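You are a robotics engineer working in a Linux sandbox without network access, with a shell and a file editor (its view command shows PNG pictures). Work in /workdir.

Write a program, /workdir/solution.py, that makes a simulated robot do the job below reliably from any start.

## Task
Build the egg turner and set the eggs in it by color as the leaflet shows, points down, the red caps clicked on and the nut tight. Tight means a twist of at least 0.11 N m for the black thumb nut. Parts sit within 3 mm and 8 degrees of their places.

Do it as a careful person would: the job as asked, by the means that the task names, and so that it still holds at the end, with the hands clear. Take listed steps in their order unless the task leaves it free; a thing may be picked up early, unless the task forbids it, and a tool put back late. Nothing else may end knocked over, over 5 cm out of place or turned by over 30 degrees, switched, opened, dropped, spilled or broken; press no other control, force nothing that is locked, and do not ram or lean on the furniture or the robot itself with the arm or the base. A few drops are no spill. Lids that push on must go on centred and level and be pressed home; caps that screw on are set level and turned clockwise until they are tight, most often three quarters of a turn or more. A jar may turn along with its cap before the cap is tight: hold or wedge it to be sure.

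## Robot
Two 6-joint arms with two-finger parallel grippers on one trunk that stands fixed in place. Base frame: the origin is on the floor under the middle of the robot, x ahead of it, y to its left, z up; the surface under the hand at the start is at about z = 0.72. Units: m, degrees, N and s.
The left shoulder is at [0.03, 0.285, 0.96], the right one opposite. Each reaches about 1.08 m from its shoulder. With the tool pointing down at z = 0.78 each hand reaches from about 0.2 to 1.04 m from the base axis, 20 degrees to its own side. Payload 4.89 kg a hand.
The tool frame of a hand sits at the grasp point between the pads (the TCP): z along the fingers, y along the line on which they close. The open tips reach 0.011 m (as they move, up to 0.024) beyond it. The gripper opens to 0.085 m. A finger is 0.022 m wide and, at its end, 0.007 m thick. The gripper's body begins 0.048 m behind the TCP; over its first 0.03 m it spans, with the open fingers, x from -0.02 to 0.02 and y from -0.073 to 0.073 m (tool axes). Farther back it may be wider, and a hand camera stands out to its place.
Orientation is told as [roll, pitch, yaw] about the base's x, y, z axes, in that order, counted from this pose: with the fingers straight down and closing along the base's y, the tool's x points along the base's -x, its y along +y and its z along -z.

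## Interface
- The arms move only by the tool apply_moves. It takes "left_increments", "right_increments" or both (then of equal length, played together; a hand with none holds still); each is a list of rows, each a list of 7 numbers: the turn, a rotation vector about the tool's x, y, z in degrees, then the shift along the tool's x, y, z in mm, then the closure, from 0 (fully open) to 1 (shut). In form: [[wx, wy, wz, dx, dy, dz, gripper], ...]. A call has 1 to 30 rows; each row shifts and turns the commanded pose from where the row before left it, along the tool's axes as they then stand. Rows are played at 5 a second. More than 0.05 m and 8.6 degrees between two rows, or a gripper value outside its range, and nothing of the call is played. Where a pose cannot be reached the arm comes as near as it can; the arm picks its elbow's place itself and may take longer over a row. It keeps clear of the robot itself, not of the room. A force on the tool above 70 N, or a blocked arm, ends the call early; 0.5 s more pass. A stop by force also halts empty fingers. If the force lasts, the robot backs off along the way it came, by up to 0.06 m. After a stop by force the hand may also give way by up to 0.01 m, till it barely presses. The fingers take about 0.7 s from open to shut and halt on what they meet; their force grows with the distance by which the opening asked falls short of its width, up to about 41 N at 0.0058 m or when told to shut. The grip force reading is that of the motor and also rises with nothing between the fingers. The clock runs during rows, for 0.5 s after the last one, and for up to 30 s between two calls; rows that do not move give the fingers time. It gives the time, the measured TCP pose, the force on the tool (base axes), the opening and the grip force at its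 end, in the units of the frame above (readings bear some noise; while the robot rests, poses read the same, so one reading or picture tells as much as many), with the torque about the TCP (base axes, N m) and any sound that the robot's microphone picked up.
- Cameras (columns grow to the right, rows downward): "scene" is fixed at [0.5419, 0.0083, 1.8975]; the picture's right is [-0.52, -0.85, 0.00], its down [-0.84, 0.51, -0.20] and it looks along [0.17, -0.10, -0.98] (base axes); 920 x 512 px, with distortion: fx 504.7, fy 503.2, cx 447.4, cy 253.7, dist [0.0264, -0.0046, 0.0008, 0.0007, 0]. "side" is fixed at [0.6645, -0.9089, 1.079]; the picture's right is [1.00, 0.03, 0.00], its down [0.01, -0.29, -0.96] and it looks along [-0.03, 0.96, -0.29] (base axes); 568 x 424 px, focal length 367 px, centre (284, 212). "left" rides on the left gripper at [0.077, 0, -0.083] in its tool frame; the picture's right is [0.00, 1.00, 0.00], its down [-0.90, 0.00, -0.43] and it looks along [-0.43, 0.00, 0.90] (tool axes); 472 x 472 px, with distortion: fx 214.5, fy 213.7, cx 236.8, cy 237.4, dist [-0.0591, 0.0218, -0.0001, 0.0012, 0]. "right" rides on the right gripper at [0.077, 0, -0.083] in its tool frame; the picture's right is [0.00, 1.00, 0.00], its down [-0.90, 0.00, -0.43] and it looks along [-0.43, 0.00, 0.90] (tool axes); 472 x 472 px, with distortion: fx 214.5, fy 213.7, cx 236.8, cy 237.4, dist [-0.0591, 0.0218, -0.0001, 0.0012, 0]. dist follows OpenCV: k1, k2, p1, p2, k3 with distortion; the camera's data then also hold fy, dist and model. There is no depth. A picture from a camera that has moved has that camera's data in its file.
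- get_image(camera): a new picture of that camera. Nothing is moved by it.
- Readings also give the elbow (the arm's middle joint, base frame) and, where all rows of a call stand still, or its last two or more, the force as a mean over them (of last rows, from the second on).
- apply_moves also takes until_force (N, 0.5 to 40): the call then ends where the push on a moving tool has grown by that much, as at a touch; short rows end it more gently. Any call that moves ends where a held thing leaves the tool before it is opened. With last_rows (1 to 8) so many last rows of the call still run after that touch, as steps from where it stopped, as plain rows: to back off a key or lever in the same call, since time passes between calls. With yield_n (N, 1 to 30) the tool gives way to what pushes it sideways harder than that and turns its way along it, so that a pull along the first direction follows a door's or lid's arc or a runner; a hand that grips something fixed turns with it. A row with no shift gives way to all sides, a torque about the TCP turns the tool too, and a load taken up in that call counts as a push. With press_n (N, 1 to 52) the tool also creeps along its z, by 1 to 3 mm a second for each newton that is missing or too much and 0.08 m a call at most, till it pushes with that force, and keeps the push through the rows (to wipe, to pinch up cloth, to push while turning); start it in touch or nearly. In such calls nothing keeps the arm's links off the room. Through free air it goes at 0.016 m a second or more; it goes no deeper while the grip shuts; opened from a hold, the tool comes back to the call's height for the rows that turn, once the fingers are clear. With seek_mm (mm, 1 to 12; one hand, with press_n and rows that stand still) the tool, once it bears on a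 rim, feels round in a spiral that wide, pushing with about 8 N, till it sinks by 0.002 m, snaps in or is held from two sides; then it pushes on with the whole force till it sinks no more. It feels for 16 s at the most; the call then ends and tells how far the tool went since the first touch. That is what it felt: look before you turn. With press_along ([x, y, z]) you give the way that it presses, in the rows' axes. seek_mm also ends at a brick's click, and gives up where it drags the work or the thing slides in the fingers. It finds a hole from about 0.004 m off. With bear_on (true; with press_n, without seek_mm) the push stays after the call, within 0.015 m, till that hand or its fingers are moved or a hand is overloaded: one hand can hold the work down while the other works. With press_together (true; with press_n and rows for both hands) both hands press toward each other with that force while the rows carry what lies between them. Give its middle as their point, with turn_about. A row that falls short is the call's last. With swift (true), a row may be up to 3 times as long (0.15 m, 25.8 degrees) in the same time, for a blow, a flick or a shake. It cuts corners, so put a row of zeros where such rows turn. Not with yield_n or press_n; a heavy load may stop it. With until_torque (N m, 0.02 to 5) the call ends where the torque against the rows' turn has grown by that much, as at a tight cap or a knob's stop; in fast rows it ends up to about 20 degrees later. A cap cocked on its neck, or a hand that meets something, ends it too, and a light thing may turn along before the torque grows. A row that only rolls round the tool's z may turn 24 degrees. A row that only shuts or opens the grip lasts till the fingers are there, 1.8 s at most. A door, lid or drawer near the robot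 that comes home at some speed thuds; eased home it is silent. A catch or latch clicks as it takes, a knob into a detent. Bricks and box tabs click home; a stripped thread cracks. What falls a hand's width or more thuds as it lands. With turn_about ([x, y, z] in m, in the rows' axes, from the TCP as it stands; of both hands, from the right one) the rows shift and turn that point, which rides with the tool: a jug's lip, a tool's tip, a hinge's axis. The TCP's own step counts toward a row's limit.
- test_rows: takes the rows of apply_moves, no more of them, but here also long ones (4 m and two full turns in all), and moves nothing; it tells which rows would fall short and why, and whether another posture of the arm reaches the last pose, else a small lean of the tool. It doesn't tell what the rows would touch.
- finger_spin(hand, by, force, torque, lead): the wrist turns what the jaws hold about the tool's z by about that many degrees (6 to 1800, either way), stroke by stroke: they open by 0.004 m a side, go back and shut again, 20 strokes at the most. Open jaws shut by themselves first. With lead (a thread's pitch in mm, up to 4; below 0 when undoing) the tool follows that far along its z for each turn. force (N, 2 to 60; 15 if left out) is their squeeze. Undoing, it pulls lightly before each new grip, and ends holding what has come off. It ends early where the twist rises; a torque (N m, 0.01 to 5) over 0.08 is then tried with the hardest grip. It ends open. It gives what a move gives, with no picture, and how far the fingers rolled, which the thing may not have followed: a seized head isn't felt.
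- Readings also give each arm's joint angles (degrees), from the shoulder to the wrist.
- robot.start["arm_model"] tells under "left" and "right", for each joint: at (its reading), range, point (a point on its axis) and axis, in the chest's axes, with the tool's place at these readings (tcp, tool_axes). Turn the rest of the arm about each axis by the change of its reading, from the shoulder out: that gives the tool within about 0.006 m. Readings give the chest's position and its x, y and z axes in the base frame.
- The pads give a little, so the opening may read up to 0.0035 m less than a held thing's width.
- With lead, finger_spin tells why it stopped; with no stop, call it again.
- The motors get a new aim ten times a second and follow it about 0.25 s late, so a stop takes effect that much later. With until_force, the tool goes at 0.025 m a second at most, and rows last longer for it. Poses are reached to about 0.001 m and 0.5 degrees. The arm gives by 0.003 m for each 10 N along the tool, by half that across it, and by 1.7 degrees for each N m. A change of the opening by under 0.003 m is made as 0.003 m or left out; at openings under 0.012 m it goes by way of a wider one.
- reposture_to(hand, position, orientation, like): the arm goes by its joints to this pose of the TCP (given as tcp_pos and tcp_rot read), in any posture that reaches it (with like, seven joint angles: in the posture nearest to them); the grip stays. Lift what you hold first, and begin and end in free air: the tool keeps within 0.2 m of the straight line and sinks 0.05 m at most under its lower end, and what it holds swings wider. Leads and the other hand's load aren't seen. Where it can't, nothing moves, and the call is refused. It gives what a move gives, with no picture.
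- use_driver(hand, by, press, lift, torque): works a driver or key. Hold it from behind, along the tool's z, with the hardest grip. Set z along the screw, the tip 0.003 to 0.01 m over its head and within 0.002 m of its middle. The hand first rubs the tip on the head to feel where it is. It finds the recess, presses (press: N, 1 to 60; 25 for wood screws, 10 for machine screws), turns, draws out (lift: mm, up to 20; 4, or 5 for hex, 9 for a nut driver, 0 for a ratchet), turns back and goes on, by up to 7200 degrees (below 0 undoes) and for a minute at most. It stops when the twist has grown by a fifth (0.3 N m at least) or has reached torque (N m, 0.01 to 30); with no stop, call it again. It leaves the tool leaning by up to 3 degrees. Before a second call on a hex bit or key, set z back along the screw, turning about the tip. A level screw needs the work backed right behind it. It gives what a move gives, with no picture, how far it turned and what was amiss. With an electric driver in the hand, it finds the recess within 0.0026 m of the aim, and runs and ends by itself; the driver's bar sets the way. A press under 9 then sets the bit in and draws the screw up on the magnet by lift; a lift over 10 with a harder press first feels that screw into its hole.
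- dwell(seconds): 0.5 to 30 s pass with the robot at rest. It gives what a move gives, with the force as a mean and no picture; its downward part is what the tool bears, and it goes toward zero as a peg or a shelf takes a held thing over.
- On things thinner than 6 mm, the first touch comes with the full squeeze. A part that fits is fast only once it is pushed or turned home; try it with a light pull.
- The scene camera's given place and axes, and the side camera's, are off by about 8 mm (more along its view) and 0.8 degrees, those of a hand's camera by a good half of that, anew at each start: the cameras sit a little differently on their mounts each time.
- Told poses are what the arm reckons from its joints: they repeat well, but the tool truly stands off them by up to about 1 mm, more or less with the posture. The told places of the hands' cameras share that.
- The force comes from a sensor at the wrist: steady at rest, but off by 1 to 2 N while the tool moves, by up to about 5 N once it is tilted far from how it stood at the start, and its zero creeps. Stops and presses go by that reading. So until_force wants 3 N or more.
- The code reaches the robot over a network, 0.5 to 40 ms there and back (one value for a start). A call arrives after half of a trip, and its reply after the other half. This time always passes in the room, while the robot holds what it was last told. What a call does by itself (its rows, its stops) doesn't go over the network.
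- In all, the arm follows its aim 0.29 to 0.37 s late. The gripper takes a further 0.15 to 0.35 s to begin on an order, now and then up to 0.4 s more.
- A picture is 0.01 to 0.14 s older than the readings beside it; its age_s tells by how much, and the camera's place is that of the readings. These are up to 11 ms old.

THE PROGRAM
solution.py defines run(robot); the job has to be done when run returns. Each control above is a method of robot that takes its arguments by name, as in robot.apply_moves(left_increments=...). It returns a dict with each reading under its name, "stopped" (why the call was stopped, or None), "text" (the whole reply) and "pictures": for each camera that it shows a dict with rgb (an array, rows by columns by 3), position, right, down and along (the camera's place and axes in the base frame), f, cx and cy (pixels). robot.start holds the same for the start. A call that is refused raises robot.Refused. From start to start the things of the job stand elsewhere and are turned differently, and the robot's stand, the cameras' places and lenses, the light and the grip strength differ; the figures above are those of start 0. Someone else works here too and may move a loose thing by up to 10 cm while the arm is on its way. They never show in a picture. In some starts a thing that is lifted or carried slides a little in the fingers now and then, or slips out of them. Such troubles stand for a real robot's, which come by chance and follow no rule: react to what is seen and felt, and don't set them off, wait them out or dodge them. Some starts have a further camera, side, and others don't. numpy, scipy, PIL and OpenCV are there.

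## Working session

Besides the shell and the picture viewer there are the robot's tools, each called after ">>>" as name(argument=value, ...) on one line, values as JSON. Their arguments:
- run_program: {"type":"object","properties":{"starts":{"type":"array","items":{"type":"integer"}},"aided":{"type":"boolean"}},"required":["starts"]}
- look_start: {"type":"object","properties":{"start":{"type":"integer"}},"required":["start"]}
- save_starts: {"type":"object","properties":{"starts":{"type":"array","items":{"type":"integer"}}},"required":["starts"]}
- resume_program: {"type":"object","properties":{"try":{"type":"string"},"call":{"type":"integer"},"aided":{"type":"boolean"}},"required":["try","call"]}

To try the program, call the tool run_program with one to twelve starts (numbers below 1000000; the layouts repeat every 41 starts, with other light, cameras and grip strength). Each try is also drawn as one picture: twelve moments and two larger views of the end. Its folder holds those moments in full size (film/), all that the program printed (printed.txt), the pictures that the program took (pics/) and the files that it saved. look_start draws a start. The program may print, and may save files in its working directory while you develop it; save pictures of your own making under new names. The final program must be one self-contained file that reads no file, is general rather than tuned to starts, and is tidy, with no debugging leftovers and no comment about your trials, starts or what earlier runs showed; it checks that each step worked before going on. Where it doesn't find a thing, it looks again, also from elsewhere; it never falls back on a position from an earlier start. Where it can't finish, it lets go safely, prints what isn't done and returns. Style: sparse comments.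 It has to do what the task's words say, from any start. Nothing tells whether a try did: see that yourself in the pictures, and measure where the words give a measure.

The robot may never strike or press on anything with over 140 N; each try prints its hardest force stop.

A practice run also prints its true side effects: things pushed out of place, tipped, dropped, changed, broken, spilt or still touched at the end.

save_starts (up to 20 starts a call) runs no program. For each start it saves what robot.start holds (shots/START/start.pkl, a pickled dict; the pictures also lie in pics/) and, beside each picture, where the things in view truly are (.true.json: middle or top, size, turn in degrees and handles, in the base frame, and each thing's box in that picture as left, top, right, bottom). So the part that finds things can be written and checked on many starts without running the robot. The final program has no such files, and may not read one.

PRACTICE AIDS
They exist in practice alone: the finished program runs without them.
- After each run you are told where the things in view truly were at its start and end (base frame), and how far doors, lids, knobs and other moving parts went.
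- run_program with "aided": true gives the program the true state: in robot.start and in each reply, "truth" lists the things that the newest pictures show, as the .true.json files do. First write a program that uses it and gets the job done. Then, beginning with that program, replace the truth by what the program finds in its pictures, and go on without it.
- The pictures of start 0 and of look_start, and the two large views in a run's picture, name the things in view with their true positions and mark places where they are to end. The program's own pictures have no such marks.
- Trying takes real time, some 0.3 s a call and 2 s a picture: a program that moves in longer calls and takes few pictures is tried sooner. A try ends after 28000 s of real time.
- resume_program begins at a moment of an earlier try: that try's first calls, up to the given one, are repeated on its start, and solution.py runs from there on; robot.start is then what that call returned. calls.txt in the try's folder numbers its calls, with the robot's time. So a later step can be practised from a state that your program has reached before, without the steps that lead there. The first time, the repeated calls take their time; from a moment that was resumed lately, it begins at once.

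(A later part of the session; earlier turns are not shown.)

>>> run_program(starts=[1009,1013,1011,1078,246,250,253,265,273,278,281,300])

```text
start 1009: the program ran to its end; ended at 998 s after 427 calls; force stops 0; side effects: none; picture: runs/031_start1009/film.png
truly, at the start (base frame, m): yellow egg cradle middle [0.887, 0.23, 0.752], turned 60.0 degrees; yellow egg cradle middle [0.835, 0.526, 0.752], turned -114.0 degrees; yellow egg cradle middle [0.746, 0.367, 0.752], turned 84.0 degrees; turner motor middle [0.877, -0.184, 0.758], turned 36.0 degrees; blue link bar middle [0.838, 0.431, 0.731], turned -3.0 degrees; brown setting egg middle [0.817, -0.253, 0.748], turned 116.0 degrees; brown setting egg middle [0.683, -0.54, 0.744], turned 15.0 degrees; blue setting egg middle [0.566, -0.269, 0.758], turned -60.0 degrees; blue setting egg middle [0.965, -0.432, 0.748], turned 139.0 degrees; white setting egg middle [0.71, -0.194, 0.741], turned -55.0 degrees; white setting egg middle [0.603, -0.335, 0.758], turned -60.0 degrees; red pin cap middle [0.948, 0.045, 0.728], turned 158.0 degrees; red pin cap middle [0.966, -0.095, 0.728], turned 170.0 degrees; red pin cap middle [0.927, -0.246, 0.728], turned -120.0 degrees; black thumb nut middle [0.787, -0.488, 0.727], turned -131.0 degrees; six-cup egg board middle [0.636, -0.316, 0.732], turned -60.0 degrees
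truly, at the end (base frame, m): yellow egg cradle middle [0.781, 0.073, 0.772], turned -85.0 degrees; yellow egg cradle middle [0.786, 0.003, 0.772], turned -85.0 degrees; yellow egg cradle middle [0.773, 0.143, 0.772], turned -85.0 degrees; turner motor middle [0.867, -0.06, 0.766], turned 94.0 degrees; blue link bar middle [0.858, 0.045, 0.797], turned -85.0 degrees; brown setting egg middle [0.737, 0.14, 0.763], turned 151.0 degrees; brown setting egg middle [0.81, 0.146, 0.763], turned 144.0 degrees; blue setting egg middle [0.818, 0.076, 0.763], turned -40.0 degrees; blue setting egg middle [0.744, 0.07, 0.763], turned 162.0 degrees; white setting egg middle [0.822, 0.007, 0.763], turned 15.0 degrees; white setting egg middle [0.749, 0.0, 0.763], turned -41.0 degrees; red pin cap middle [0.86, 0.01, 0.802], turned 132.0 degrees; red pin cap middle [0.848, 0.149, 0.802], turned -175.0 degrees; red pin cap middle [0.855, 0.08, 0.802], turned -88.0 degrees; black thumb nut middle [0.867, -0.06, 0.801], turned -102.0 degrees
motor: the frame seems to have moved
link bar: the link bar slipped out
the egg turner is built and loaded

start 1013: the program ran to its end; ended at 999 s after 407 calls; force stops 0; side effects: none; picture: runs/031_start1013/film.png
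truly, at the start (base frame, m): yellow egg cradle middle [0.747, 0.299, 0.752], turned -93.0 degrees; yellow egg cradle middle [0.705, 0.395, 0.752], turned 85.0 degrees; yellow egg cradle middle [0.818, 0.587, 0.752], turned -87.0 degrees; turner motor middle [0.728, -0.396, 0.758], turned -165.0 degrees; blue link bar middle [0.882, 0.492, 0.731], turned 19.0 degrees; brown setting egg middle [0.7, -0.212, 0.758], turned -87.0 degrees; brown setting egg middle [0.658, -0.456, 0.741], turned -178.0 degrees; blue setting egg middle [0.621, -0.141, 0.758], turned -87.0 degrees; blue setting egg middle [0.819, -0.287, 0.748], turned 151.0 degrees; white setting egg middle [0.696, -0.137, 0.758], turned -87.0 degrees; white setting egg middle [0.625, -0.216, 0.758], turned -87.0 degrees; red pin cap middle [0.812, -0.08, 0.728], turned 94.0 degrees; red pin cap middle [0.886, -0.059, 0.728], turned -137.0 degrees; red pin cap middle [0.831, -0.215, 0.728], turned 29.0 degrees; black thumb nut middle [0.965, -0.396, 0.727], turned -120.0 degrees; six-cup egg board middle [0.663, -0.214, 0.732], turned -87.0 degrees
truly, at the end (base frame, m): yellow egg cradle middle [0.74, 0.172, 0.772], turned -82.0 degrees; yellow egg cradle middle [0.73, 0.241, 0.772], turned -82.0 degrees; yellow egg cradle middle [0.75, 0.103, 0.772], turned -82.0 degrees; turner motor middle [0.834, 0.044, 0.766], turned -83.0 degrees; blue link bar middle [0.819, 0.147, 0.797], turned -82.0 degrees; brown setting egg middle [0.694, 0.236, 0.763], turned -49.0 degrees; brown setting egg middle [0.767, 0.246, 0.763], turned -134.0 degrees; blue setting egg middle [0.777, 0.177, 0.763], turned -70.0 degrees; blue setting egg middle [0.704, 0.167, 0.763], turned -171.0 degrees; white setting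 egg middle [0.713, 0.098, 0.763], turned -49.0 degrees; white setting egg middle [0.787, 0.108, 0.763], turned -79.0 degrees; red pin cap middle [0.824, 0.113, 0.802], turned 105.0 degrees; red pin cap middle [0.815, 0.182, 0.802], turned -160.0 degrees; red pin cap middle [0.805, 0.251, 0.802], turned 48.0 degrees; black thumb nut middle [0.834, 0.044, 0.801], turned -116.0 degrees; long white divider middle [0.77, -0.759, 0.75], turned 0.0 degrees
back brown egg: the brown egg slipped out
motor: the frame seems to have moved
the egg turner is built and loaded

start 1011: the program ran to its end; ended at 1038 s after 412 calls; force stops 0; side effects: none; picture: runs/031_start1011/film.png
truly, at the start (base frame, m): yellow egg cradle middle [0.696, 0.373, 0.752], turned -95.0 degrees; yellow egg cradle middle [0.631, 0.643, 0.752], turned 86.0 degrees; yellow egg cradle middle [0.706, 0.512, 0.752], turned 77.0 degrees; turner motor middle [0.859, -0.157, 0.758], turned -4.0 degrees; blue link bar middle [0.71, 0.585, 0.731], turned 0.0 degrees; brown setting egg middle [0.707, -0.129, 0.758], turned -88.0 degrees; brown setting egg middle [0.542, -0.25, 0.748], turned 6.0 degrees; blue setting egg middle [0.52, 0.027, 0.748], turned 17.0 degrees; blue setting egg middle [0.709, -0.204, 0.758], turned -88.0 degrees; white setting egg middle [0.705, -0.054, 0.758], turned -88.0 degrees; white setting egg middle [0.442, -0.056, 0.748], turned -83.0 degrees; red pin cap middle [0.835, 0.123, 0.728], turned 136.0 degrees; red pin cap middle [0.873, -0.038, 0.728], turned 175.0 degrees; red pin cap middle [0.794, -0.173, 0.728], turned -158.0 degrees; black thumb nut middle [0.495, -0.321, 0.727], turned -155.0 degrees; egg turner frame middle [0.69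, 0.15, 0.751], turned -90.0 degrees
truly, at the end (base frame, m): yellow egg cradle middle [0.69, 0.115, 0.772], turned -90.0 degrees; yellow egg cradle middle [0.691, 0.255, 0.772], turned -90.0 degrees; yellow egg cradle middle [0.69, 0.185, 0.772], turned -90.0 degrees; turner motor middle [0.765, 0.045, 0.766], turned 90.0 degrees; blue link bar middle [0.766, 0.15, 0.797], turned -90.0 degrees; brown setting egg middle [0.728, 0.255, 0.763], turned -58.0 degrees; brown setting egg middle [0.654, 0.255, 0.763], turned 49.0 degrees; blue setting egg middle [0.727, 0.185, 0.763], turned 47.0 degrees; blue setting egg middle [0.653, 0.185, 0.763], turned -161.0 degrees; white setting egg middle [0.727, 0.115, 0.763], turned -88.0 degrees; white setting egg middle [0.653, 0.116, 0.763], turned -55.0 degrees; red pin cap middle [0.765, 0.116, 0.802], turned 125.0 degrees; red pin cap middle [0.765, 0.185, 0.802], turned 173.0 degrees; red pin cap middle [0.766, 0.255, 0.802], turned -132.0 degrees; black thumb nut middle [0.765, 0.045, 0.801], turned 43.0 degrees; long white divider middle [0.72, -0.709, 0.75], turned 0.0 degrees
front blue egg: the egg board seems to have moved
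setting down the blue egg: the egg board seems to have moved
the egg turner is built and loaded

start 1078: the program ran to its end; ended at 844 s after 344 calls; force stops 0; side effects: none; picture: runs/031_start1078/film.png
truly, at the start (base frame, m): yellow egg cradle middle [0.783, 0.31, 0.752], turned -84.0 degrees; yellow egg cradle middle [0.598, 0.395, 0.752], turned -93.0 degrees; yellow egg cradle middle [0.586, 0.486, 0.752], turned -96.0 degrees; turner motor middle [0.495, -0.352, 0.758], turned 165.0 degrees; blue link bar middle [0.626, 0.601, 0.731], turned -7.0 degrees; brown setting egg middle [0.703, -0.195, 0.758], turned -90.0 degrees; brown setting egg middle [0.677, -0.35, 0.748], turned -90.0 degrees; blue setting egg middle [0.628, -0.12, 0.758], turned -90.0 degrees; blue setting egg middle [0.776, -0.29, 0.748], turned -107.0 degrees; white setting egg middle [0.703, -0.12, 0.758], turned -90.0 degrees; white setting egg middle [0.51, -0.108, 0.748], turned 76.0 degrees; red pin cap middle [0.834, -0.024, 0.728], turned -13.0 degrees; red pin cap middle [0.806, -0.109, 0.728], turned -31.0 degrees; red pin cap middle [0.795, -0.172, 0.728], turned -77.0 degrees; black thumb nut middle [0.841, -0.336, 0.727], turned 138.0 degrees; egg turner frame middle [0.69, 0.1, 0.751], turned -90.0 degrees
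truly, at the end (base frame, m): yellow egg cradle middle [0.69, 0.066, 0.772], turned -90.0 degrees; yellow egg cradle middle [0.69, 0.135, 0.772], turned -90.0 degrees; yellow egg cradle middle [0.691, 0.205, 0.772], turned -90.0 degrees; turner motor middle [0.765, -0.005, 0.766], turned -91.0 degrees; blue link bar middle [0.766, 0.1, 0.797], turned -90.0 degrees; brown setting egg middle [0.729, 0.205, 0.763], turned -60.0 degrees; brown setting egg middle [0.655, 0.205, 0.763], turned -45.0 degrees; blue setting egg middle [0.728, 0.134, 0.763], turned -96.0 degrees; blue setting egg middle [0.654, 0.135, 0.763], turned -76.0 degrees; white setting egg middle [0.653, 0.066, 0.763], turned -75.0 degrees; white setting egg middle [0.727, 0.066, 0.763], turned 91.0 degrees; red pin cap middle [0.765, 0.065, 0.802], turned 14.0 degrees; red pin cap middle [0.765, 0.134, 0.802], turned -37.0 degrees; red pin cap middle [0.766, 0.205, 0.802], turned -82.0 degrees; black thumb nut middle [0.765, -0.005, 0.801], turned 150.0 degrees; long white divider middle [0.72, -0.759, 0.75], turned 0.0 degrees
the egg turner is built and loaded

start 246: the program ran to its end; ended at 847 s after 348 calls; force stops 0; side effects: none; picture: runs/031_start246/film.png
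truly, at the start (base frame, m): yellow egg cradle middle [0.742, 0.21, 0.752], turned -94.0 degrees; yellow egg cradle middle [0.818, 0.305, 0.752], turned -86.0 degrees; yellow egg cradle middle [0.726, 0.503, 0.752], turned -79.0 degrees; turner motor middle [1.02, -0.289, 0.758], turned 98.0 degrees; blue link bar middle [0.922, 0.406, 0.731], turned -167.0 degrees; brown setting egg middle [0.803, -0.295, 0.758], turned -90.0 degrees; brown setting egg middle [0.52, -0.302, 0.748], turned 93.0 degrees; blue setting egg middle [0.728, -0.22, 0.758], turned -90.0 degrees; blue setting egg middle [0.803, -0.37, 0.758], turned -90.0 degrees; white setting egg middle [0.868, -0.268, 0.748], turned 109.0 degrees; white setting egg middle [0.575, -0.201, 0.748], turned -72.0 degrees; red pin cap middle [0.96, -0.019, 0.728], turned 59.0 degrees; red pin cap middle [0.926, -0.107, 0.728], turned -85.0 degrees; red pin cap middle [0.947, -0.164, 0.728], turned 133.0 degrees; black thumb nut middle [0.883, -0.374, 0.727], turned 156.0 degrees; egg turner frame middle [0.79, 0.0, 0.751], turned -90.0 degrees
truly, at the end (base frame, m): yellow egg cradle middle [0.79, -0.035, 0.772], turned -90.0 degrees; yellow egg cradle middle [0.79, 0.035, 0.772], turned -90.0 degrees; yellow egg cradle middle [0.79, 0.105, 0.772], turned -90.0 degrees; turner motor middle [0.865, -0.105, 0.766], turned 89.0 degrees; blue link bar middle [0.865, 0.0, 0.797], turned 90.0 degrees; brown setting egg middle [0.753, 0.105, 0.763], turned -60.0 degrees; brown setting egg middle [0.827, 0.105, 0.763], turned 123.0 degrees; blue setting egg middle [0.827, 0.035, 0.763], turned -75.0 degrees; blue setting egg middle [0.753, 0.035, 0.763], turned -60.0 degrees; white setting egg middle [0.753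, -0.035, 0.763], turned -172.0 degrees; white setting egg middle [0.827, -0.035, 0.763], turned -56.0 degrees; red pin cap middle [0.865, 0.105, 0.802], turned 56.0 degrees; red pin cap middle [0.865, 0.035, 0.802], turned -54.0 degrees; red pin cap middle [0.865, -0.034, 0.802], turned 144.0 degrees; black thumb nut middle [0.865, -0.105, 0.801], turned 165.0 degrees
front white egg: the white egg wasn't where it had been
the egg turner is built and loaded

start 250: the program ran to its end; ended at 839 s after 340 calls; force stops 0; side effects: none; picture: runs/031_start250/film.png
truly, at the start (base frame, m): yellow egg cradle middle [0.79, 0.191, 0.752], turned -89.0 degrees; yellow egg cradle middle [0.719, 0.283, 0.752], turned -89.0 degrees; yellow egg cradle middle [0.766, 0.354, 0.752], turned -91.0 degrees; turner motor middle [0.537, -0.312, 0.758], turned -56.0 degrees; blue link bar middle [1.019, 0.349, 0.731], turned -10.0 degrees; brown setting egg middle [0.803, -0.295, 0.758], turned -90.0 degrees; brown setting egg middle [0.61, -0.399, 0.748], turned 124.0 degrees; blue setting egg middle [0.558, -0.155, 0.741], turned 11.0 degrees; blue setting egg middle [0.741, -0.466, 0.741], turned 105.0 degrees; white setting egg middle [0.877, -0.224, 0.748], turned -176.0 degrees; white setting egg middle [0.728, -0.295, 0.758], turned -90.0 degrees; red pin cap middle [0.954, -0.098, 0.728], turned -13.0 degrees; red pin cap middle [0.919, -0.155, 0.728], turned -67.0 degrees; red pin cap middle [0.97, -0.236, 0.728], turned -95.0 degrees; black thumb nut middle [0.792, -0.494, 0.727], turned 38.0 degrees; egg turner frame middle [0.79, 0.0, 0.751], turned -90.0 degrees
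truly, at the end (base frame, m): yellow egg cradle middle [0.79, -0.035, 0.772], turned -90.0 degrees; yellow egg cradle middle [0.79, 0.106, 0.772], turned -90.0 degrees; yellow egg cradle middle [0.79, 0.035, 0.772], turned -90.0 degrees; turner motor middle [0.865, -0.104, 0.766], turned -91.0 degrees; blue link bar middle [0.865, 0.0, 0.797], turned -90.0 degrees; brown setting egg middle [0.753, 0.106, 0.763], turned -60.0 degrees; brown setting egg middle [0.827, 0.105, 0.763], turned 154.0 degrees; blue setting egg middle [0.753, 0.035, 0.763], turned 48.0 degrees; blue setting egg middle [0.827, 0.035, 0.763], turned -176.0 degrees; white setting egg middle [0.827, -0.035, 0.763], turned -161.0 degrees; white setting egg middle [0.753, -0.035, 0.763], turned -75.0 degrees; red pin cap middle [0.865, 0.105, 0.802], turned -16.0 degrees; red pin cap middle [0.865, -0.035, 0.802], turned -19.0 degrees; red pin cap middle [0.865, 0.035, 0.802], turned -65.0 degrees; black thumb nut middle [0.865, -0.104, 0.801], turned 52.0 degrees
the egg turner is built and loaded

start 253: the program ran to its end; ended at 928 s after 384 calls; force stops 0; side effects: none; picture: runs/031_start253/film.png
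truly, at the start (base frame, m): yellow egg cradle middle [0.65, 0.25, 0.752], turned -92.0 degrees; yellow egg cradle middle [0.715, 0.338, 0.752], turned -89.0 degrees; yellow egg cradle middle [0.868, 0.422, 0.752], turned -100.0 degrees; turner motor middle [0.848, -0.25, 0.758], turned -16.0 degrees; blue link bar middle [0.786, 0.551, 0.731], turned -26.0 degrees; brown setting egg middle [0.753, -0.245, 0.758], turned -90.0 degrees; brown setting egg middle [0.578, -0.254, 0.748], turned -5.0 degrees; blue setting egg middle [0.568, -0.055, 0.748], turned 73.0 degrees; blue setting egg middle [0.753, -0.32, 0.758], turned -90.0 degrees; white setting egg middle [0.709, -0.112, 0.741], turned 120.0 degrees; white setting egg middle [0.678, -0.245, 0.758], turned -90.0 degrees; red pin cap middle [0.927, 0.069, 0.728], turned -84.0 degrees; red pin cap middle [0.884, -0.078, 0.728], turned 164.0 degrees; red pin cap middle [0.856, -0.115, 0.728], turned 76.0 degrees; black thumb nut middle [0.688, -0.427, 0.727], turned -99.0 degrees; six-cup egg board middle [0.715, -0.245, 0.732], turned -90.0 degrees
truly, at the end (base frame, m): yellow egg cradle middle [0.739, 0.085, 0.772], turned -90.0 degrees; yellow egg cradle middle [0.74, 0.015, 0.772], turned -90.0 degrees; yellow egg cradle middle [0.739, 0.155, 0.772], turned -90.0 degrees; turner motor middle [0.815, -0.055, 0.766], turned 89.0 degrees; blue link bar middle [0.815, 0.049, 0.797], turned -89.0 degrees; brown setting egg middle [0.702, 0.155, 0.763], turned -60.0 degrees; brown setting egg middle [0.776, 0.155, 0.763], turned 25.0 degrees; blue setting egg middle [0.776, 0.085, 0.763], turned -168.0 degrees; blue setting egg middle [0.702, 0.085, 0.763], turned -58.0 degrees; white setting egg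 middle [0.777, 0.015, 0.763], turned -103.0 degrees; white setting egg middle [0.703, 0.015, 0.763], turned -75.0 degrees; red pin cap middle [0.815, 0.015, 0.802], turned -99.0 degrees; red pin cap middle [0.814, 0.155, 0.802], turned -175.0 degrees; red pin cap middle [0.814, 0.085, 0.802], turned 58.0 degrees; black thumb nut middle [0.815, -0.055, 0.801], turned -67.0 degrees
cradle 1: the cradle wasn't where it had been
the egg turner is built and loaded

start 265: the program ran to its end; ended at 880 s after 343 calls; force stops 0; side effects: none; picture: runs/031_start265/film.png
truly, at the start (base frame, m): yellow egg cradle middle [0.762, 0.318, 0.752], turned 92.0 degrees; yellow egg cradle middle [0.823, 0.388, 0.752], turned -90.0 degrees; yellow egg cradle middle [0.806, 0.466, 0.752], turned -90.0 degrees; turner motor middle [0.695, -0.394, 0.758], turned 144.0 degrees; blue link bar middle [0.786, 0.572, 0.731], turned -174.0 degrees; brown setting egg middle [0.804, -0.21, 0.758], turned -88.0 degrees; brown setting egg middle [0.625, -0.265, 0.748], turned 24.0 degrees; blue setting egg middle [0.726, -0.138, 0.758], turned -88.0 degrees; blue setting egg middle [0.806, -0.285, 0.758], turned -88.0 degrees; white setting egg middle [0.917, -0.049, 0.741], turned 49.0 degrees; white setting egg middle [0.563, -0.057, 0.748], turned -150.0 degrees; red pin cap middle [0.914, 0.069, 0.728], turned -71.0 degrees; red pin cap middle [0.917, 0.032, 0.728], turned 9.0 degrees; red pin cap middle [0.902, -0.146, 0.728], turned 161.0 degrees; black thumb nut middle [0.994, -0.318, 0.727], turned 80.0 degrees; six-cup egg board middle [0.766, -0.212, 0.732], turned -88.0 degrees
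truly, at the end (base frame, m): yellow egg cradle middle [0.789, 0.206, 0.772], turned -90.0 degrees; yellow egg cradle middle [0.79, 0.135, 0.772], turned -90.0 degrees; yellow egg cradle middle [0.79, 0.065, 0.772], turned -90.0 degrees; turner motor middle [0.865, -0.005, 0.766], turned 89.0 degrees; blue link bar middle [0.864, 0.1, 0.797], turned 90.0 degrees; brown setting egg middle [0.752, 0.206, 0.763], turned -58.0 degrees; brown setting egg middle [0.826, 0.206, 0.763], turned 50.0 degrees; blue setting egg middle [0.827, 0.135, 0.763], turned -58.0 degrees; blue setting egg middle [0.753, 0.135, 0.763], turned -57.0 degrees; white setting egg middle [0.827, 0.065, 0.763], turned 108.0 degrees; white setting egg middle [0.753, 0.065, 0.763], turned -152.0 degrees; red pin cap middle [0.865, 0.065, 0.802], turned -144.0 degrees; red pin cap middle [0.864, 0.206, 0.802], turned 24.0 degrees; red pin cap middle [0.865, 0.135, 0.802], turned 145.0 degrees; black thumb nut middle [0.865, -0.005, 0.801], turned 82.0 degrees
cap 2: the hand had to come again for the cap
the egg turner is built and loaded

start 273: the program ran to its end; ended at 765 s after 298 calls; force stops 0; side effects: none; picture: runs/031_start273/film.png
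truly, at the start (base frame, m): yellow egg cradle middle [0.696, 0.373, 0.752], turned -95.0 degrees; yellow egg cradle middle [0.631, 0.643, 0.752], turned 86.0 degrees; yellow egg cradle middle [0.705, 0.512, 0.752], turned 77.0 degrees; turner motor middle [0.859, -0.157, 0.758], turned -4.0 degrees; blue link bar middle [0.71, 0.585, 0.731], turned 0.0 degrees; brown setting egg middle [0.707, -0.128, 0.758], turned -88.0 degrees; brown setting egg middle [0.542, -0.25, 0.748], turned 6.0 degrees; blue setting egg middle [0.52, 0.027, 0.748], turned 17.0 degrees; blue setting egg middle [0.709, -0.203, 0.758], turned -88.0 degrees; white setting egg middle [0.705, -0.053, 0.758], turned -88.0 degrees; white setting egg middle [0.442, -0.056, 0.748], turned -83.0 degrees; red pin cap middle [0.835, 0.124, 0.728], turned 136.0 degrees; red pin cap middle [0.873, -0.038, 0.728], turned 175.0 degrees; red pin cap middle [0.794, -0.173, 0.728], turned -158.0 degrees; black thumb nut middle [0.495, -0.321, 0.727], turned -155.0 degrees; egg turner frame middle [0.69, 0.15, 0.751], turned -90.0 degrees
truly, at the end (base frame, m): yellow egg cradle middle [0.69, 0.116, 0.772], turned -90.0 degrees; yellow egg cradle middle [0.69, 0.256, 0.772], turned -90.0 degrees; yellow egg cradle middle [0.689, 0.186, 0.772], turned -90.0 degrees; turner motor middle [0.765, 0.045, 0.766], turned 89.0 degrees; blue link bar middle [0.765, 0.15, 0.797], turned -89.0 degrees; brown setting egg middle [0.653, 0.255, 0.763], turned -59.0 degrees; brown setting egg middle [0.727, 0.256, 0.763], turned 51.0 degrees; blue setting egg middle [0.726, 0.186, 0.763], turned 47.0 degrees; blue setting egg middle [0.653, 0.186, 0.763], turned -58.0 degrees; white setting egg middle [0.727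, 0.116, 0.763], turned -73.0 degrees; white setting egg middle [0.653, 0.116, 0.763], turned -83.0 degrees; red pin cap middle [0.765, 0.116, 0.802], turned 107.0 degrees; red pin cap middle [0.764, 0.186, 0.802], turned 173.0 degrees; red pin cap middle [0.765, 0.256, 0.802], turned -132.0 degrees; black thumb nut middle [0.765, 0.045, 0.801], turned -141.0 degrees; long white divider middle [0.72, -0.709, 0.75], turned 0.0 degrees
the egg turner is built and loaded

start 278: the program ran to its end; ended at 877 s after 334 calls; force stops 0; side effects: none; picture: runs/031_start278/film.png
truly, at the start (base frame, m): yellow egg cradle middle [0.559, 0.29, 0.752], turned 112.0 degrees; yellow egg cradle middle [0.939, 0.302, 0.752], turned 8.0 degrees; yellow egg cradle middle [0.825, 0.46, 0.752], turned -98.0 degrees; turner motor middle [0.567, -0.37, 0.758], turned 139.0 degrees; blue link bar middle [0.677, 0.579, 0.731], turned -14.0 degrees; brown setting egg middle [0.856, -0.157, 0.748], turned -129.0 degrees; brown setting egg middle [0.723, -0.357, 0.741], turned 31.0 degrees; blue setting egg middle [0.62, -0.147, 0.758], turned -61.0 degrees; blue setting egg middle [0.924, -0.325, 0.748], turned 91.0 degrees; white setting egg middle [0.686, -0.111, 0.758], turned -61.0 degrees; white setting egg middle [0.656, -0.213, 0.758], turned -61.0 degrees; red pin cap middle [0.914, -0.018, 0.728], turned -70.0 degrees; red pin cap middle [0.904, -0.078, 0.728], turned -135.0 degrees; red pin cap middle [0.918, -0.16, 0.728], turned 84.0 degrees; black thumb nut middle [0.845, -0.293, 0.727], turned -103.0 degrees; egg turner frame middle [0.79, 0.1, 0.751], turned -90.0 degrees
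truly, at the end (base frame, m): yellow egg cradle middle [0.79, 0.066, 0.772], turned -90.0 degrees; yellow egg cradle middle [0.789, 0.206, 0.772], turned -90.0 degrees; yellow egg cradle middle [0.79, 0.135, 0.772], turned -90.0 degrees; turner motor middle [0.865, -0.005, 0.766], turned 89.0 degrees; blue link bar middle [0.865, 0.1, 0.797], turned -89.0 degrees; brown setting egg middle [0.752, 0.206, 0.763], turned -114.0 degrees; brown setting egg middle [0.826, 0.206, 0.763], turned 115.0 degrees; blue setting egg middle [0.827, 0.136, 0.763], turned -32.0 degrees; blue setting egg middle [0.753, 0.136, 0.763], turned 122.0 degrees; white setting egg middle [0.827, 0.066, 0.763], turned -92.0 degrees; white setting egg middle [0.753, 0.066, 0.763], turned -46.0 degrees; red pin cap middle [0.864, 0.206, 0.802], turned -53.0 degrees; red pin cap middle [0.865, 0.066, 0.802], turned -138.0 degrees; red pin cap middle [0.865, 0.136, 0.802], turned 144.0 degrees; black thumb nut middle [0.865, -0.005, 0.801], turned -98.0 degrees
cap 1: the fingers missed the cap
the egg turner is built and loaded

start 281: the program ran to its end; ended at 740 s after 285 calls; force stops 0; side effects: none; picture: runs/031_start281/film.png
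truly, at the start (base frame, m): yellow egg cradle middle [0.785, 0.238, 0.752], turned -87.0 degrees; yellow egg cradle middle [0.781, 0.308, 0.752], turned -89.0 degrees; yellow egg cradle middle [0.571, 0.28, 0.752], turned 73.0 degrees; turner motor middle [0.977, -0.18, 0.758], turned 99.0 degrees; blue link bar middle [0.743, 0.483, 0.731], turned 16.0 degrees; brown setting egg middle [0.779, -0.245, 0.758], turned -82.0 degrees; brown setting egg middle [0.595, -0.293, 0.748], turned -43.0 degrees; blue setting egg middle [0.695, -0.18, 0.758], turned -82.0 degrees; blue setting egg middle [0.789, -0.319, 0.758], turned -82.0 degrees; white setting egg middle [0.769, -0.17, 0.758], turned -82.0 degrees; white setting egg middle [0.576, -0.215, 0.748], turned -52.0 degrees; red pin cap middle [0.892, -0.182, 0.728], turned 28.0 degrees; red pin cap middle [0.86, -0.223, 0.728], turned 11.0 degrees; black thumb nut middle [0.866, -0.312, 0.727], turned -124.0 degrees; egg turner frame middle [0.74, 0.05, 0.751], turned -90.0 degrees; six-cup egg board middle [0.742, -0.25, 0.732], turned -82.0 degrees
truly, at the end (base frame, m): yellow egg cradle middle [0.74, 0.015, 0.772], turned -90.0 degrees; yellow egg cradle middle [0.741, 0.085, 0.772], turned -90.0 degrees; yellow egg cradle middle [0.739, 0.155, 0.772], turned -90.0 degrees; turner motor middle [0.815, -0.055, 0.766], turned 89.0 degrees; blue link bar middle [0.815, 0.05, 0.797], turned -90.0 degrees; brown setting egg middle [0.703, 0.156, 0.763], turned -52.0 degrees; brown setting egg middle [0.776, 0.155, 0.763], turned -14.0 degrees; blue setting egg middle [0.778, 0.085, 0.763], turned -67.0 degrees; blue setting egg middle [0.704, 0.085, 0.763], turned -52.0 degrees; white setting egg middle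 [0.777, 0.015, 0.763], turned -67.0 degrees; white setting egg middle [0.703, 0.015, 0.763], turned -37.0 degrees; red pin cap middle [0.815, 0.015, 0.802], turned -95.0 degrees; red pin cap middle [0.814, 0.155, 0.802], turned 46.0 degrees; red pin cap middle [0.816, 0.085, 0.802], turned 46.0 degrees; black thumb nut middle [0.815, -0.055, 0.801], turned -126.0 degrees
the egg turner is built and loaded

start 300: the program ran to its end; ended at 814 s after 318 calls; force stops 0; side effects: none; picture: runs/031_start300/film.png
truly, at the start (base frame, m): yellow egg cradle middle [0.602, 0.242, 0.752], turned -95.0 degrees; yellow egg cradle middle [0.699, 0.327, 0.752], turned 96.0 degrees; yellow egg cradle middle [0.735, 0.41, 0.752], turned -93.0 degrees; turner motor middle [0.879, -0.389, 0.758], turned 90.0 degrees; blue link bar middle [0.737, 0.542, 0.731], turned 48.0 degrees; brown setting egg middle [0.703, -0.245, 0.758], turned -90.0 degrees; brown setting egg middle [0.462, -0.352, 0.741], turned 58.0 degrees; blue setting egg middle [0.485, -0.05, 0.748], turned -119.0 degrees; blue setting egg middle [0.885, -0.25, 0.748], turned -17.0 degrees; white setting egg middle [0.703, -0.17, 0.758], turned -90.0 degrees; white setting egg middle [0.532, -0.123, 0.748], turned 106.0 degrees; red pin cap middle [0.826, -0.084, 0.728], turned -10.0 degrees; red pin cap middle [0.811, -0.194, 0.728], turned 3.0 degrees; red pin cap middle [0.774, -0.262, 0.728], turned 99.0 degrees; black thumb nut middle [0.808, -0.301, 0.727], turned 176.0 degrees; six-cup egg board middle [0.665, -0.245, 0.732], turned -90.0 degrees
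truly, at the end (base frame, m): yellow egg cradle middle [0.69, 0.085, 0.772], turned -90.0 degrees; yellow egg cradle middle [0.691, 0.155, 0.772], turned -90.0 degrees; yellow egg cradle middle [0.69, 0.016, 0.772], turned -90.0 degrees; turner motor middle [0.765, -0.054, 0.766], turned 89.0 degrees; blue link bar middle [0.765, 0.051, 0.797], turned 90.0 degrees; brown setting egg middle [0.654, 0.155, 0.763], turned -57.0 degrees; brown setting egg middle [0.728, 0.155, 0.763], turned 70.0 degrees; blue setting egg middle [0.727, 0.085, 0.763], turned -121.0 degrees; blue setting egg middle [0.653, 0.085, 0.763], turned 13.0 degrees; white setting egg middle [0.653, 0.016, 0.763], turned -75.0 degrees; white setting egg middle [0.727, 0.016, 0.763], turned 121.0 degrees; red pin cap middle [0.765, 0.016, 0.802], turned 50.0 degrees; red pin cap middle [0.766, 0.155, 0.802], turned 25.0 degrees; red pin cap middle [0.765, 0.085, 0.802], turned 142.0 degrees; black thumb nut middle [0.765, -0.054, 0.801], turned 174.0 degrees; dark clamp bar middle [0.71, -0.745, 0.726], turned 0.0 degrees
the egg turner is built and loaded
```

```bash
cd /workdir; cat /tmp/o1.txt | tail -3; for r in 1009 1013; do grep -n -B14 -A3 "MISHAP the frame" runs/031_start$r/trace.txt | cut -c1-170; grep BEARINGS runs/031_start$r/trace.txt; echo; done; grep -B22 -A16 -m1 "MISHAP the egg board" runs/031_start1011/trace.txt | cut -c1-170
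```

```text
38
39
{'cradle': 569, 'motor': 247, 'link bar': 279, 'cap': 567, 'thumb nut': 269, 'brown egg': 330, 'blue egg': 349, 'white egg': 224} {'cap': 2}
80-[116 229.7]    fit frame score 0.59 sharp 0.89 seen 0.35 moved [-0.15  0.03  0.01] [ 0.    0.   -0.01]
81-[117 231.0]  lined up True cradle [ -0.09 105.31  65.31] lean [0.15 0.14] yaw 0.2
82-[118 231.0]    apply_moves {'until_force': 5} z 764.7 F [1.0, -0.8, 0.3] open 0.0139 stopped in row 20 (left hand): the force on the tool changed by as muc
83-[118 235.5]  lowered to 0.3 cradle [ -0.2  104.81  20.31] lean [0.15 0.14] yaw -0.2
84-[119 235.5]  inserted True cradle [  0.21 105.04  20.33] lean [0.08 0.08] yaw -0.3
85-[122 238.2]    fit cradle score 0.77 sharp 0.85 seen 0.89 moved [ 0.05 -0.31  0.1 ] [ 0.11  0.19 -0.29]
86-[122 238.2]  put cradle [ -0.06 104.75  20.1 ] lean [0.11 0.19] yaw -0.3
87-[122 238.2] === ATTEMPT motor
88-[126 251.5]    fit motor score 0.80 sharp 0.84 seen 1.00 moved [ 0.04 -0.05  0.05] [  -0.      0.   -179.91]
89-[126 251.5]  pick right cost 0.9 at [ 878.05 -185.72  769.54] lean 0 roll 29 thing lean 0
90-[127 251.5]    apply_moves {'until_force': 5} z 771.6 F [-0.4, 1.0, 0.5] open 0.0461 
91-[128 255.6]    fit motor score 0.71 sharp 0.75 seen 1.00 moved [-0.34  0.33  0.1 ] [ 0.   -0.   -0.57]
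92-[131 259.1]  gripped 29.9 force 39.4
93-[133 264.2]    fit frame score 0.07 sharp 0.36 seen 0.41 moved [-1.02 -0.61  0.01] [ 0.    0.   -0.04]
94:[133 264.2] !!! MISHAP the frame seems to have moved
95-[133 264.2] == SET DOWN
96-[136 277.8]  SLID [ 0.02  0.06 16.1 ] [ 0.01 -0.25  0.05]
97-[136 277.8]  lined up False motor [-285.29   -3.4     3.44] lean [0.76 0.02] yaw 105.0
[154 303.6] == BEARINGS [784.12  36.66] 4.9092706630852705

76-[114 207.5]  lined up True cradle [  0.11 104.82  65.31] lean [0.05 0.01] yaw -0.0
77-[115 207.5]    apply_moves {'until_force': 5} z 765.6 F [-0.5, -0.3, 1.0] open 0.0139 stopped in row 20 (left hand): the force on the tool changed by as muc
78-[115 212.1]  lowered to -0.3 cradle [  0.38 105.02  19.71] lean [0.05 0.01] yaw -0.0
79-[116 212.1]  inserted True cradle [  0.01 105.01  19.83] lean [ 0.05 -0.  ] yaw -0.0
80-[119 214.9]    fit cradle score 0.83 sharp 0.86 seen 0.90 moved [-0.2   0.08 -0.08] [0.14 0.36 0.1 ]
81-[119 214.9]  put cradle [ -0.4  105.15  19.92] lean [0.14 0.36] yaw 0.1
82-[119 214.9] === ATTEMPT motor
83-[122 223.7]    fit motor score 0.80 sharp 0.80 seen 1.00 moved [-0.83 -0.31  0.02] [-0.   -0.    0.04]
84-[122 223.7]  pick right cost 0.8 at [ 727.82 -397.37  769.74] lean 0 roll 24 thing lean 0
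85-[123 223.7]    apply_moves {'until_force': 5} z 769.7 F [0.3, 0.4, 0.3] open 0.0456 
86-[124 227.6]    fit motor score 0.73 sharp 0.78 seen 1.00 moved [-0.17 -0.29  0.04] [ 0.  -0.   0.1]
87-[127 230.4]  gripped 30.1 force 36.0
88-[130 246.4]  SLID [-7.09 -0.06 15.94] [-0.04  7.15  0.01]
89-[130 246.4]    fit frame score 0.01 sharp 0.13 seen 0.47 moved [-0.11 -0.35 -0.01] [ 0. -0.  0.]
90:[130 246.4] !!! MISHAP the frame seems to have moved
91-[130 246.4] == SET DOWN
92-[136 260.5]  lined up True motor [-269.38 -105.03    8.63] lean [0.16 0.04] yaw 104.8
93-[137 260.5]    apply_moves {'until_force': 5} z 784.3 F [-1.1, -0.6, 2.9] open 0.0301 
[149 282.5] == BEARINGS [745.7  135.84] 7.7678074255640785

[323 852.7]    back white egg False None
[323 852.7]    front white egg True white egg [-38.1  -34.93  43.16] lean [-2.95 -1.2 ]
[323 852.7] === ATTEMPT cap 1
[325 857.1]    fit frame score 0.90 sharp 0.90 seen 0.31 moved [-0.32 -0.11 -0.04] [-0.   -0.    0.06]
[326 857.1]    apply_moves {'until_force': 5} z 834.5 F [-0.1, -0.3, 1.3] open 0.0 stopped in row 12 (left hand): the force on the tool changed by as muc
[327 860.7]    apply_moves {'press_n': 50.0} z 833.6 F [-9.6, 1.4, 50.5] open 0.0 
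[328 865.2] === ATTEMPT cap 2
[330 866.5]    fit frame score 0.89 sharp 0.89 seen 0.40 moved [ 0.38  0.47 -0.04] [ 0.   -0.   -0.03]
[331 866.5]    apply_moves {'until_force': 5} z 834.3 F [-0.8, -0.2, 3.8] open 0.0 
[332 870.3]    apply_moves {'press_n': 50.0} z 833.7 F [-10.0, 0.3, 49.7] open 0.0 
[333 874.7] === ATTEMPT cap 3
[335 876.0]    fit frame score 0.90 sharp 0.91 seen 0.34 moved [ 0.12 -0.31  0.01] [ 0.    0.   -0.03]
[336 876.0]    apply_moves {'until_force': 5} z 835.5 F [0.1, 0.1, 1.0] open 0.0 stopped in row 12 (left hand): the force on the tool changed by as muc
[337 879.7]    apply_moves {'press_n': 50.0} z 833.6 F [-8.3, 0.2, 50.1] open 0.0 heard: snap
[338 884.2] === ATTEMPT front blue egg
[338 884.2] == REARRANGE blue egg [655.98 184.7  764.87] lean 94
[348 900.7]    fit blue egg score 0.67 sharp 0.93 seen 0.79 moved [ 0.63 -0.05 -0.17] [ 0.   -0.33  0.41]
[348 900.7]  pick left cost 19.9 at [650.51 185.44 776.44] lean 30 roll 5 thing lean 94
[349 900.7]    apply_moves {'until_force': 5} z 776.2 F [-1.5, -0.6, 1.1] open 0.0588 
[350 905.6]    fit blue egg score 0.39 sharp 0.85 seen 0.47 moved [-0.49 -0.12 -0.03] [-0.    0.14  0.15]
[353 908.5]  gripped 42.3 force 4.3
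[356 927.8]    fit egg board score 0.00 sharp 0.19 seen 0.23 moved [-0.11 -0.21  0.  ] [ 0. -0.  0.]
[356 927.8] !!! MISHAP the egg board seems to have moved
[356 927.8] == SET DOWN
[358 929.5]    fit egg board score 0.01 sharp 0.18 seen 0.23 moved [-0.16 -0.18 -0.  ] [-0.  0.  0.]
[358 929.5] !!! MISHAP the egg board seems to have moved
[359 929.5]    apply_moves {'until_force': 4} z 776.6 F [-1.0, -0.3, 0.6] open 0.0423 stopped in row 6 (left hand): the force on the tool changed by as much
[361 934.3]  search [630.21 -55.32 771.17] ['blue egg']
[367 945.1]   add blue egg [636.85 -46.27 759.1 ] lean 15 yaw 9
[376 959.9] == BEARINGS [689.89 150.58] -0.010623323954563517
[376 959.9] === ATTEMPT front blue egg
[378 962.4]    fit blue egg score 0.96 sharp 0.96 seen 1.00 moved [-0.57 -0.01 -0.06] [ 0.53 -0.59  0.03]
[378 962.4]  pick left cost 2.7 at [637.96 -44.36 771.97] lean 11 roll 39 thing lean 14
[379 962.4]    apply_moves {'until_force': 5} z 771.3 F [0.0, 0.6, 0.2] open 0.0591 
[380 966.6]    fit blue egg score 0.90 sharp 0.90 seen 1.00 moved [ 0.05 -0.22 -0.55] [0.51 0.06 0.26]
[383 969.2]  gripped 42.0 force 3.4
[386 993.7]    fit frame score 0.71 sharp 0.77 seen 0.16 moved [-0.32 -0.31  0.04] [-0.    0.   -0.01]
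[387 995.1]  lined up True blue egg [-37.54  35.05  59.51] lean [-0.04  0.04]
[388 995.1]    apply_moves {'until_force': 5} z 776.0 F [-0.1, 0.4, 3.5] open 0.042 
```

```bash
cd /workdir; ls; wc -l src/*; cat dev/mk.sh; cat dev/tr.sh
```

```text
dev
pics
runs
shots
solution.py
src
start0
stats.py
stats2.py
   292 src/a_geometry.py
   115 src/b_models.py
   321 src/c_vision.py
   156 src/d_arm.py
   308 src/e_scene.py
   331 src/f_plan.py
   567 src/g_job.py
  2090 total
#!/bin/bash
# mk.sh [extra files...]  -> solution.py with dev wrapper
cd /workdir; cat src/*.py dev/wrap.py "$@" > solution.py; python3 -c "import ast;ast.parse(open('solution.py').read())"
#!/bin/bash
# tr.sh run from to : condensed trace
awk -F'[][ ]' -v a=$2 -v b=$3 '$2>=a && $2<=b' /workdir/runs/$1/trace.txt | sed 's/ *|* *stops so far: [0-9]*, the hardest at [0-9]* N//' | grep -v "  fit \|gripped\|lined up True\|inserted True\|apply_moves.*open [0-9.]* *$\|until_force': 5} z" | sed 's/; the commanded pose.*//' | cut -c1-170
```

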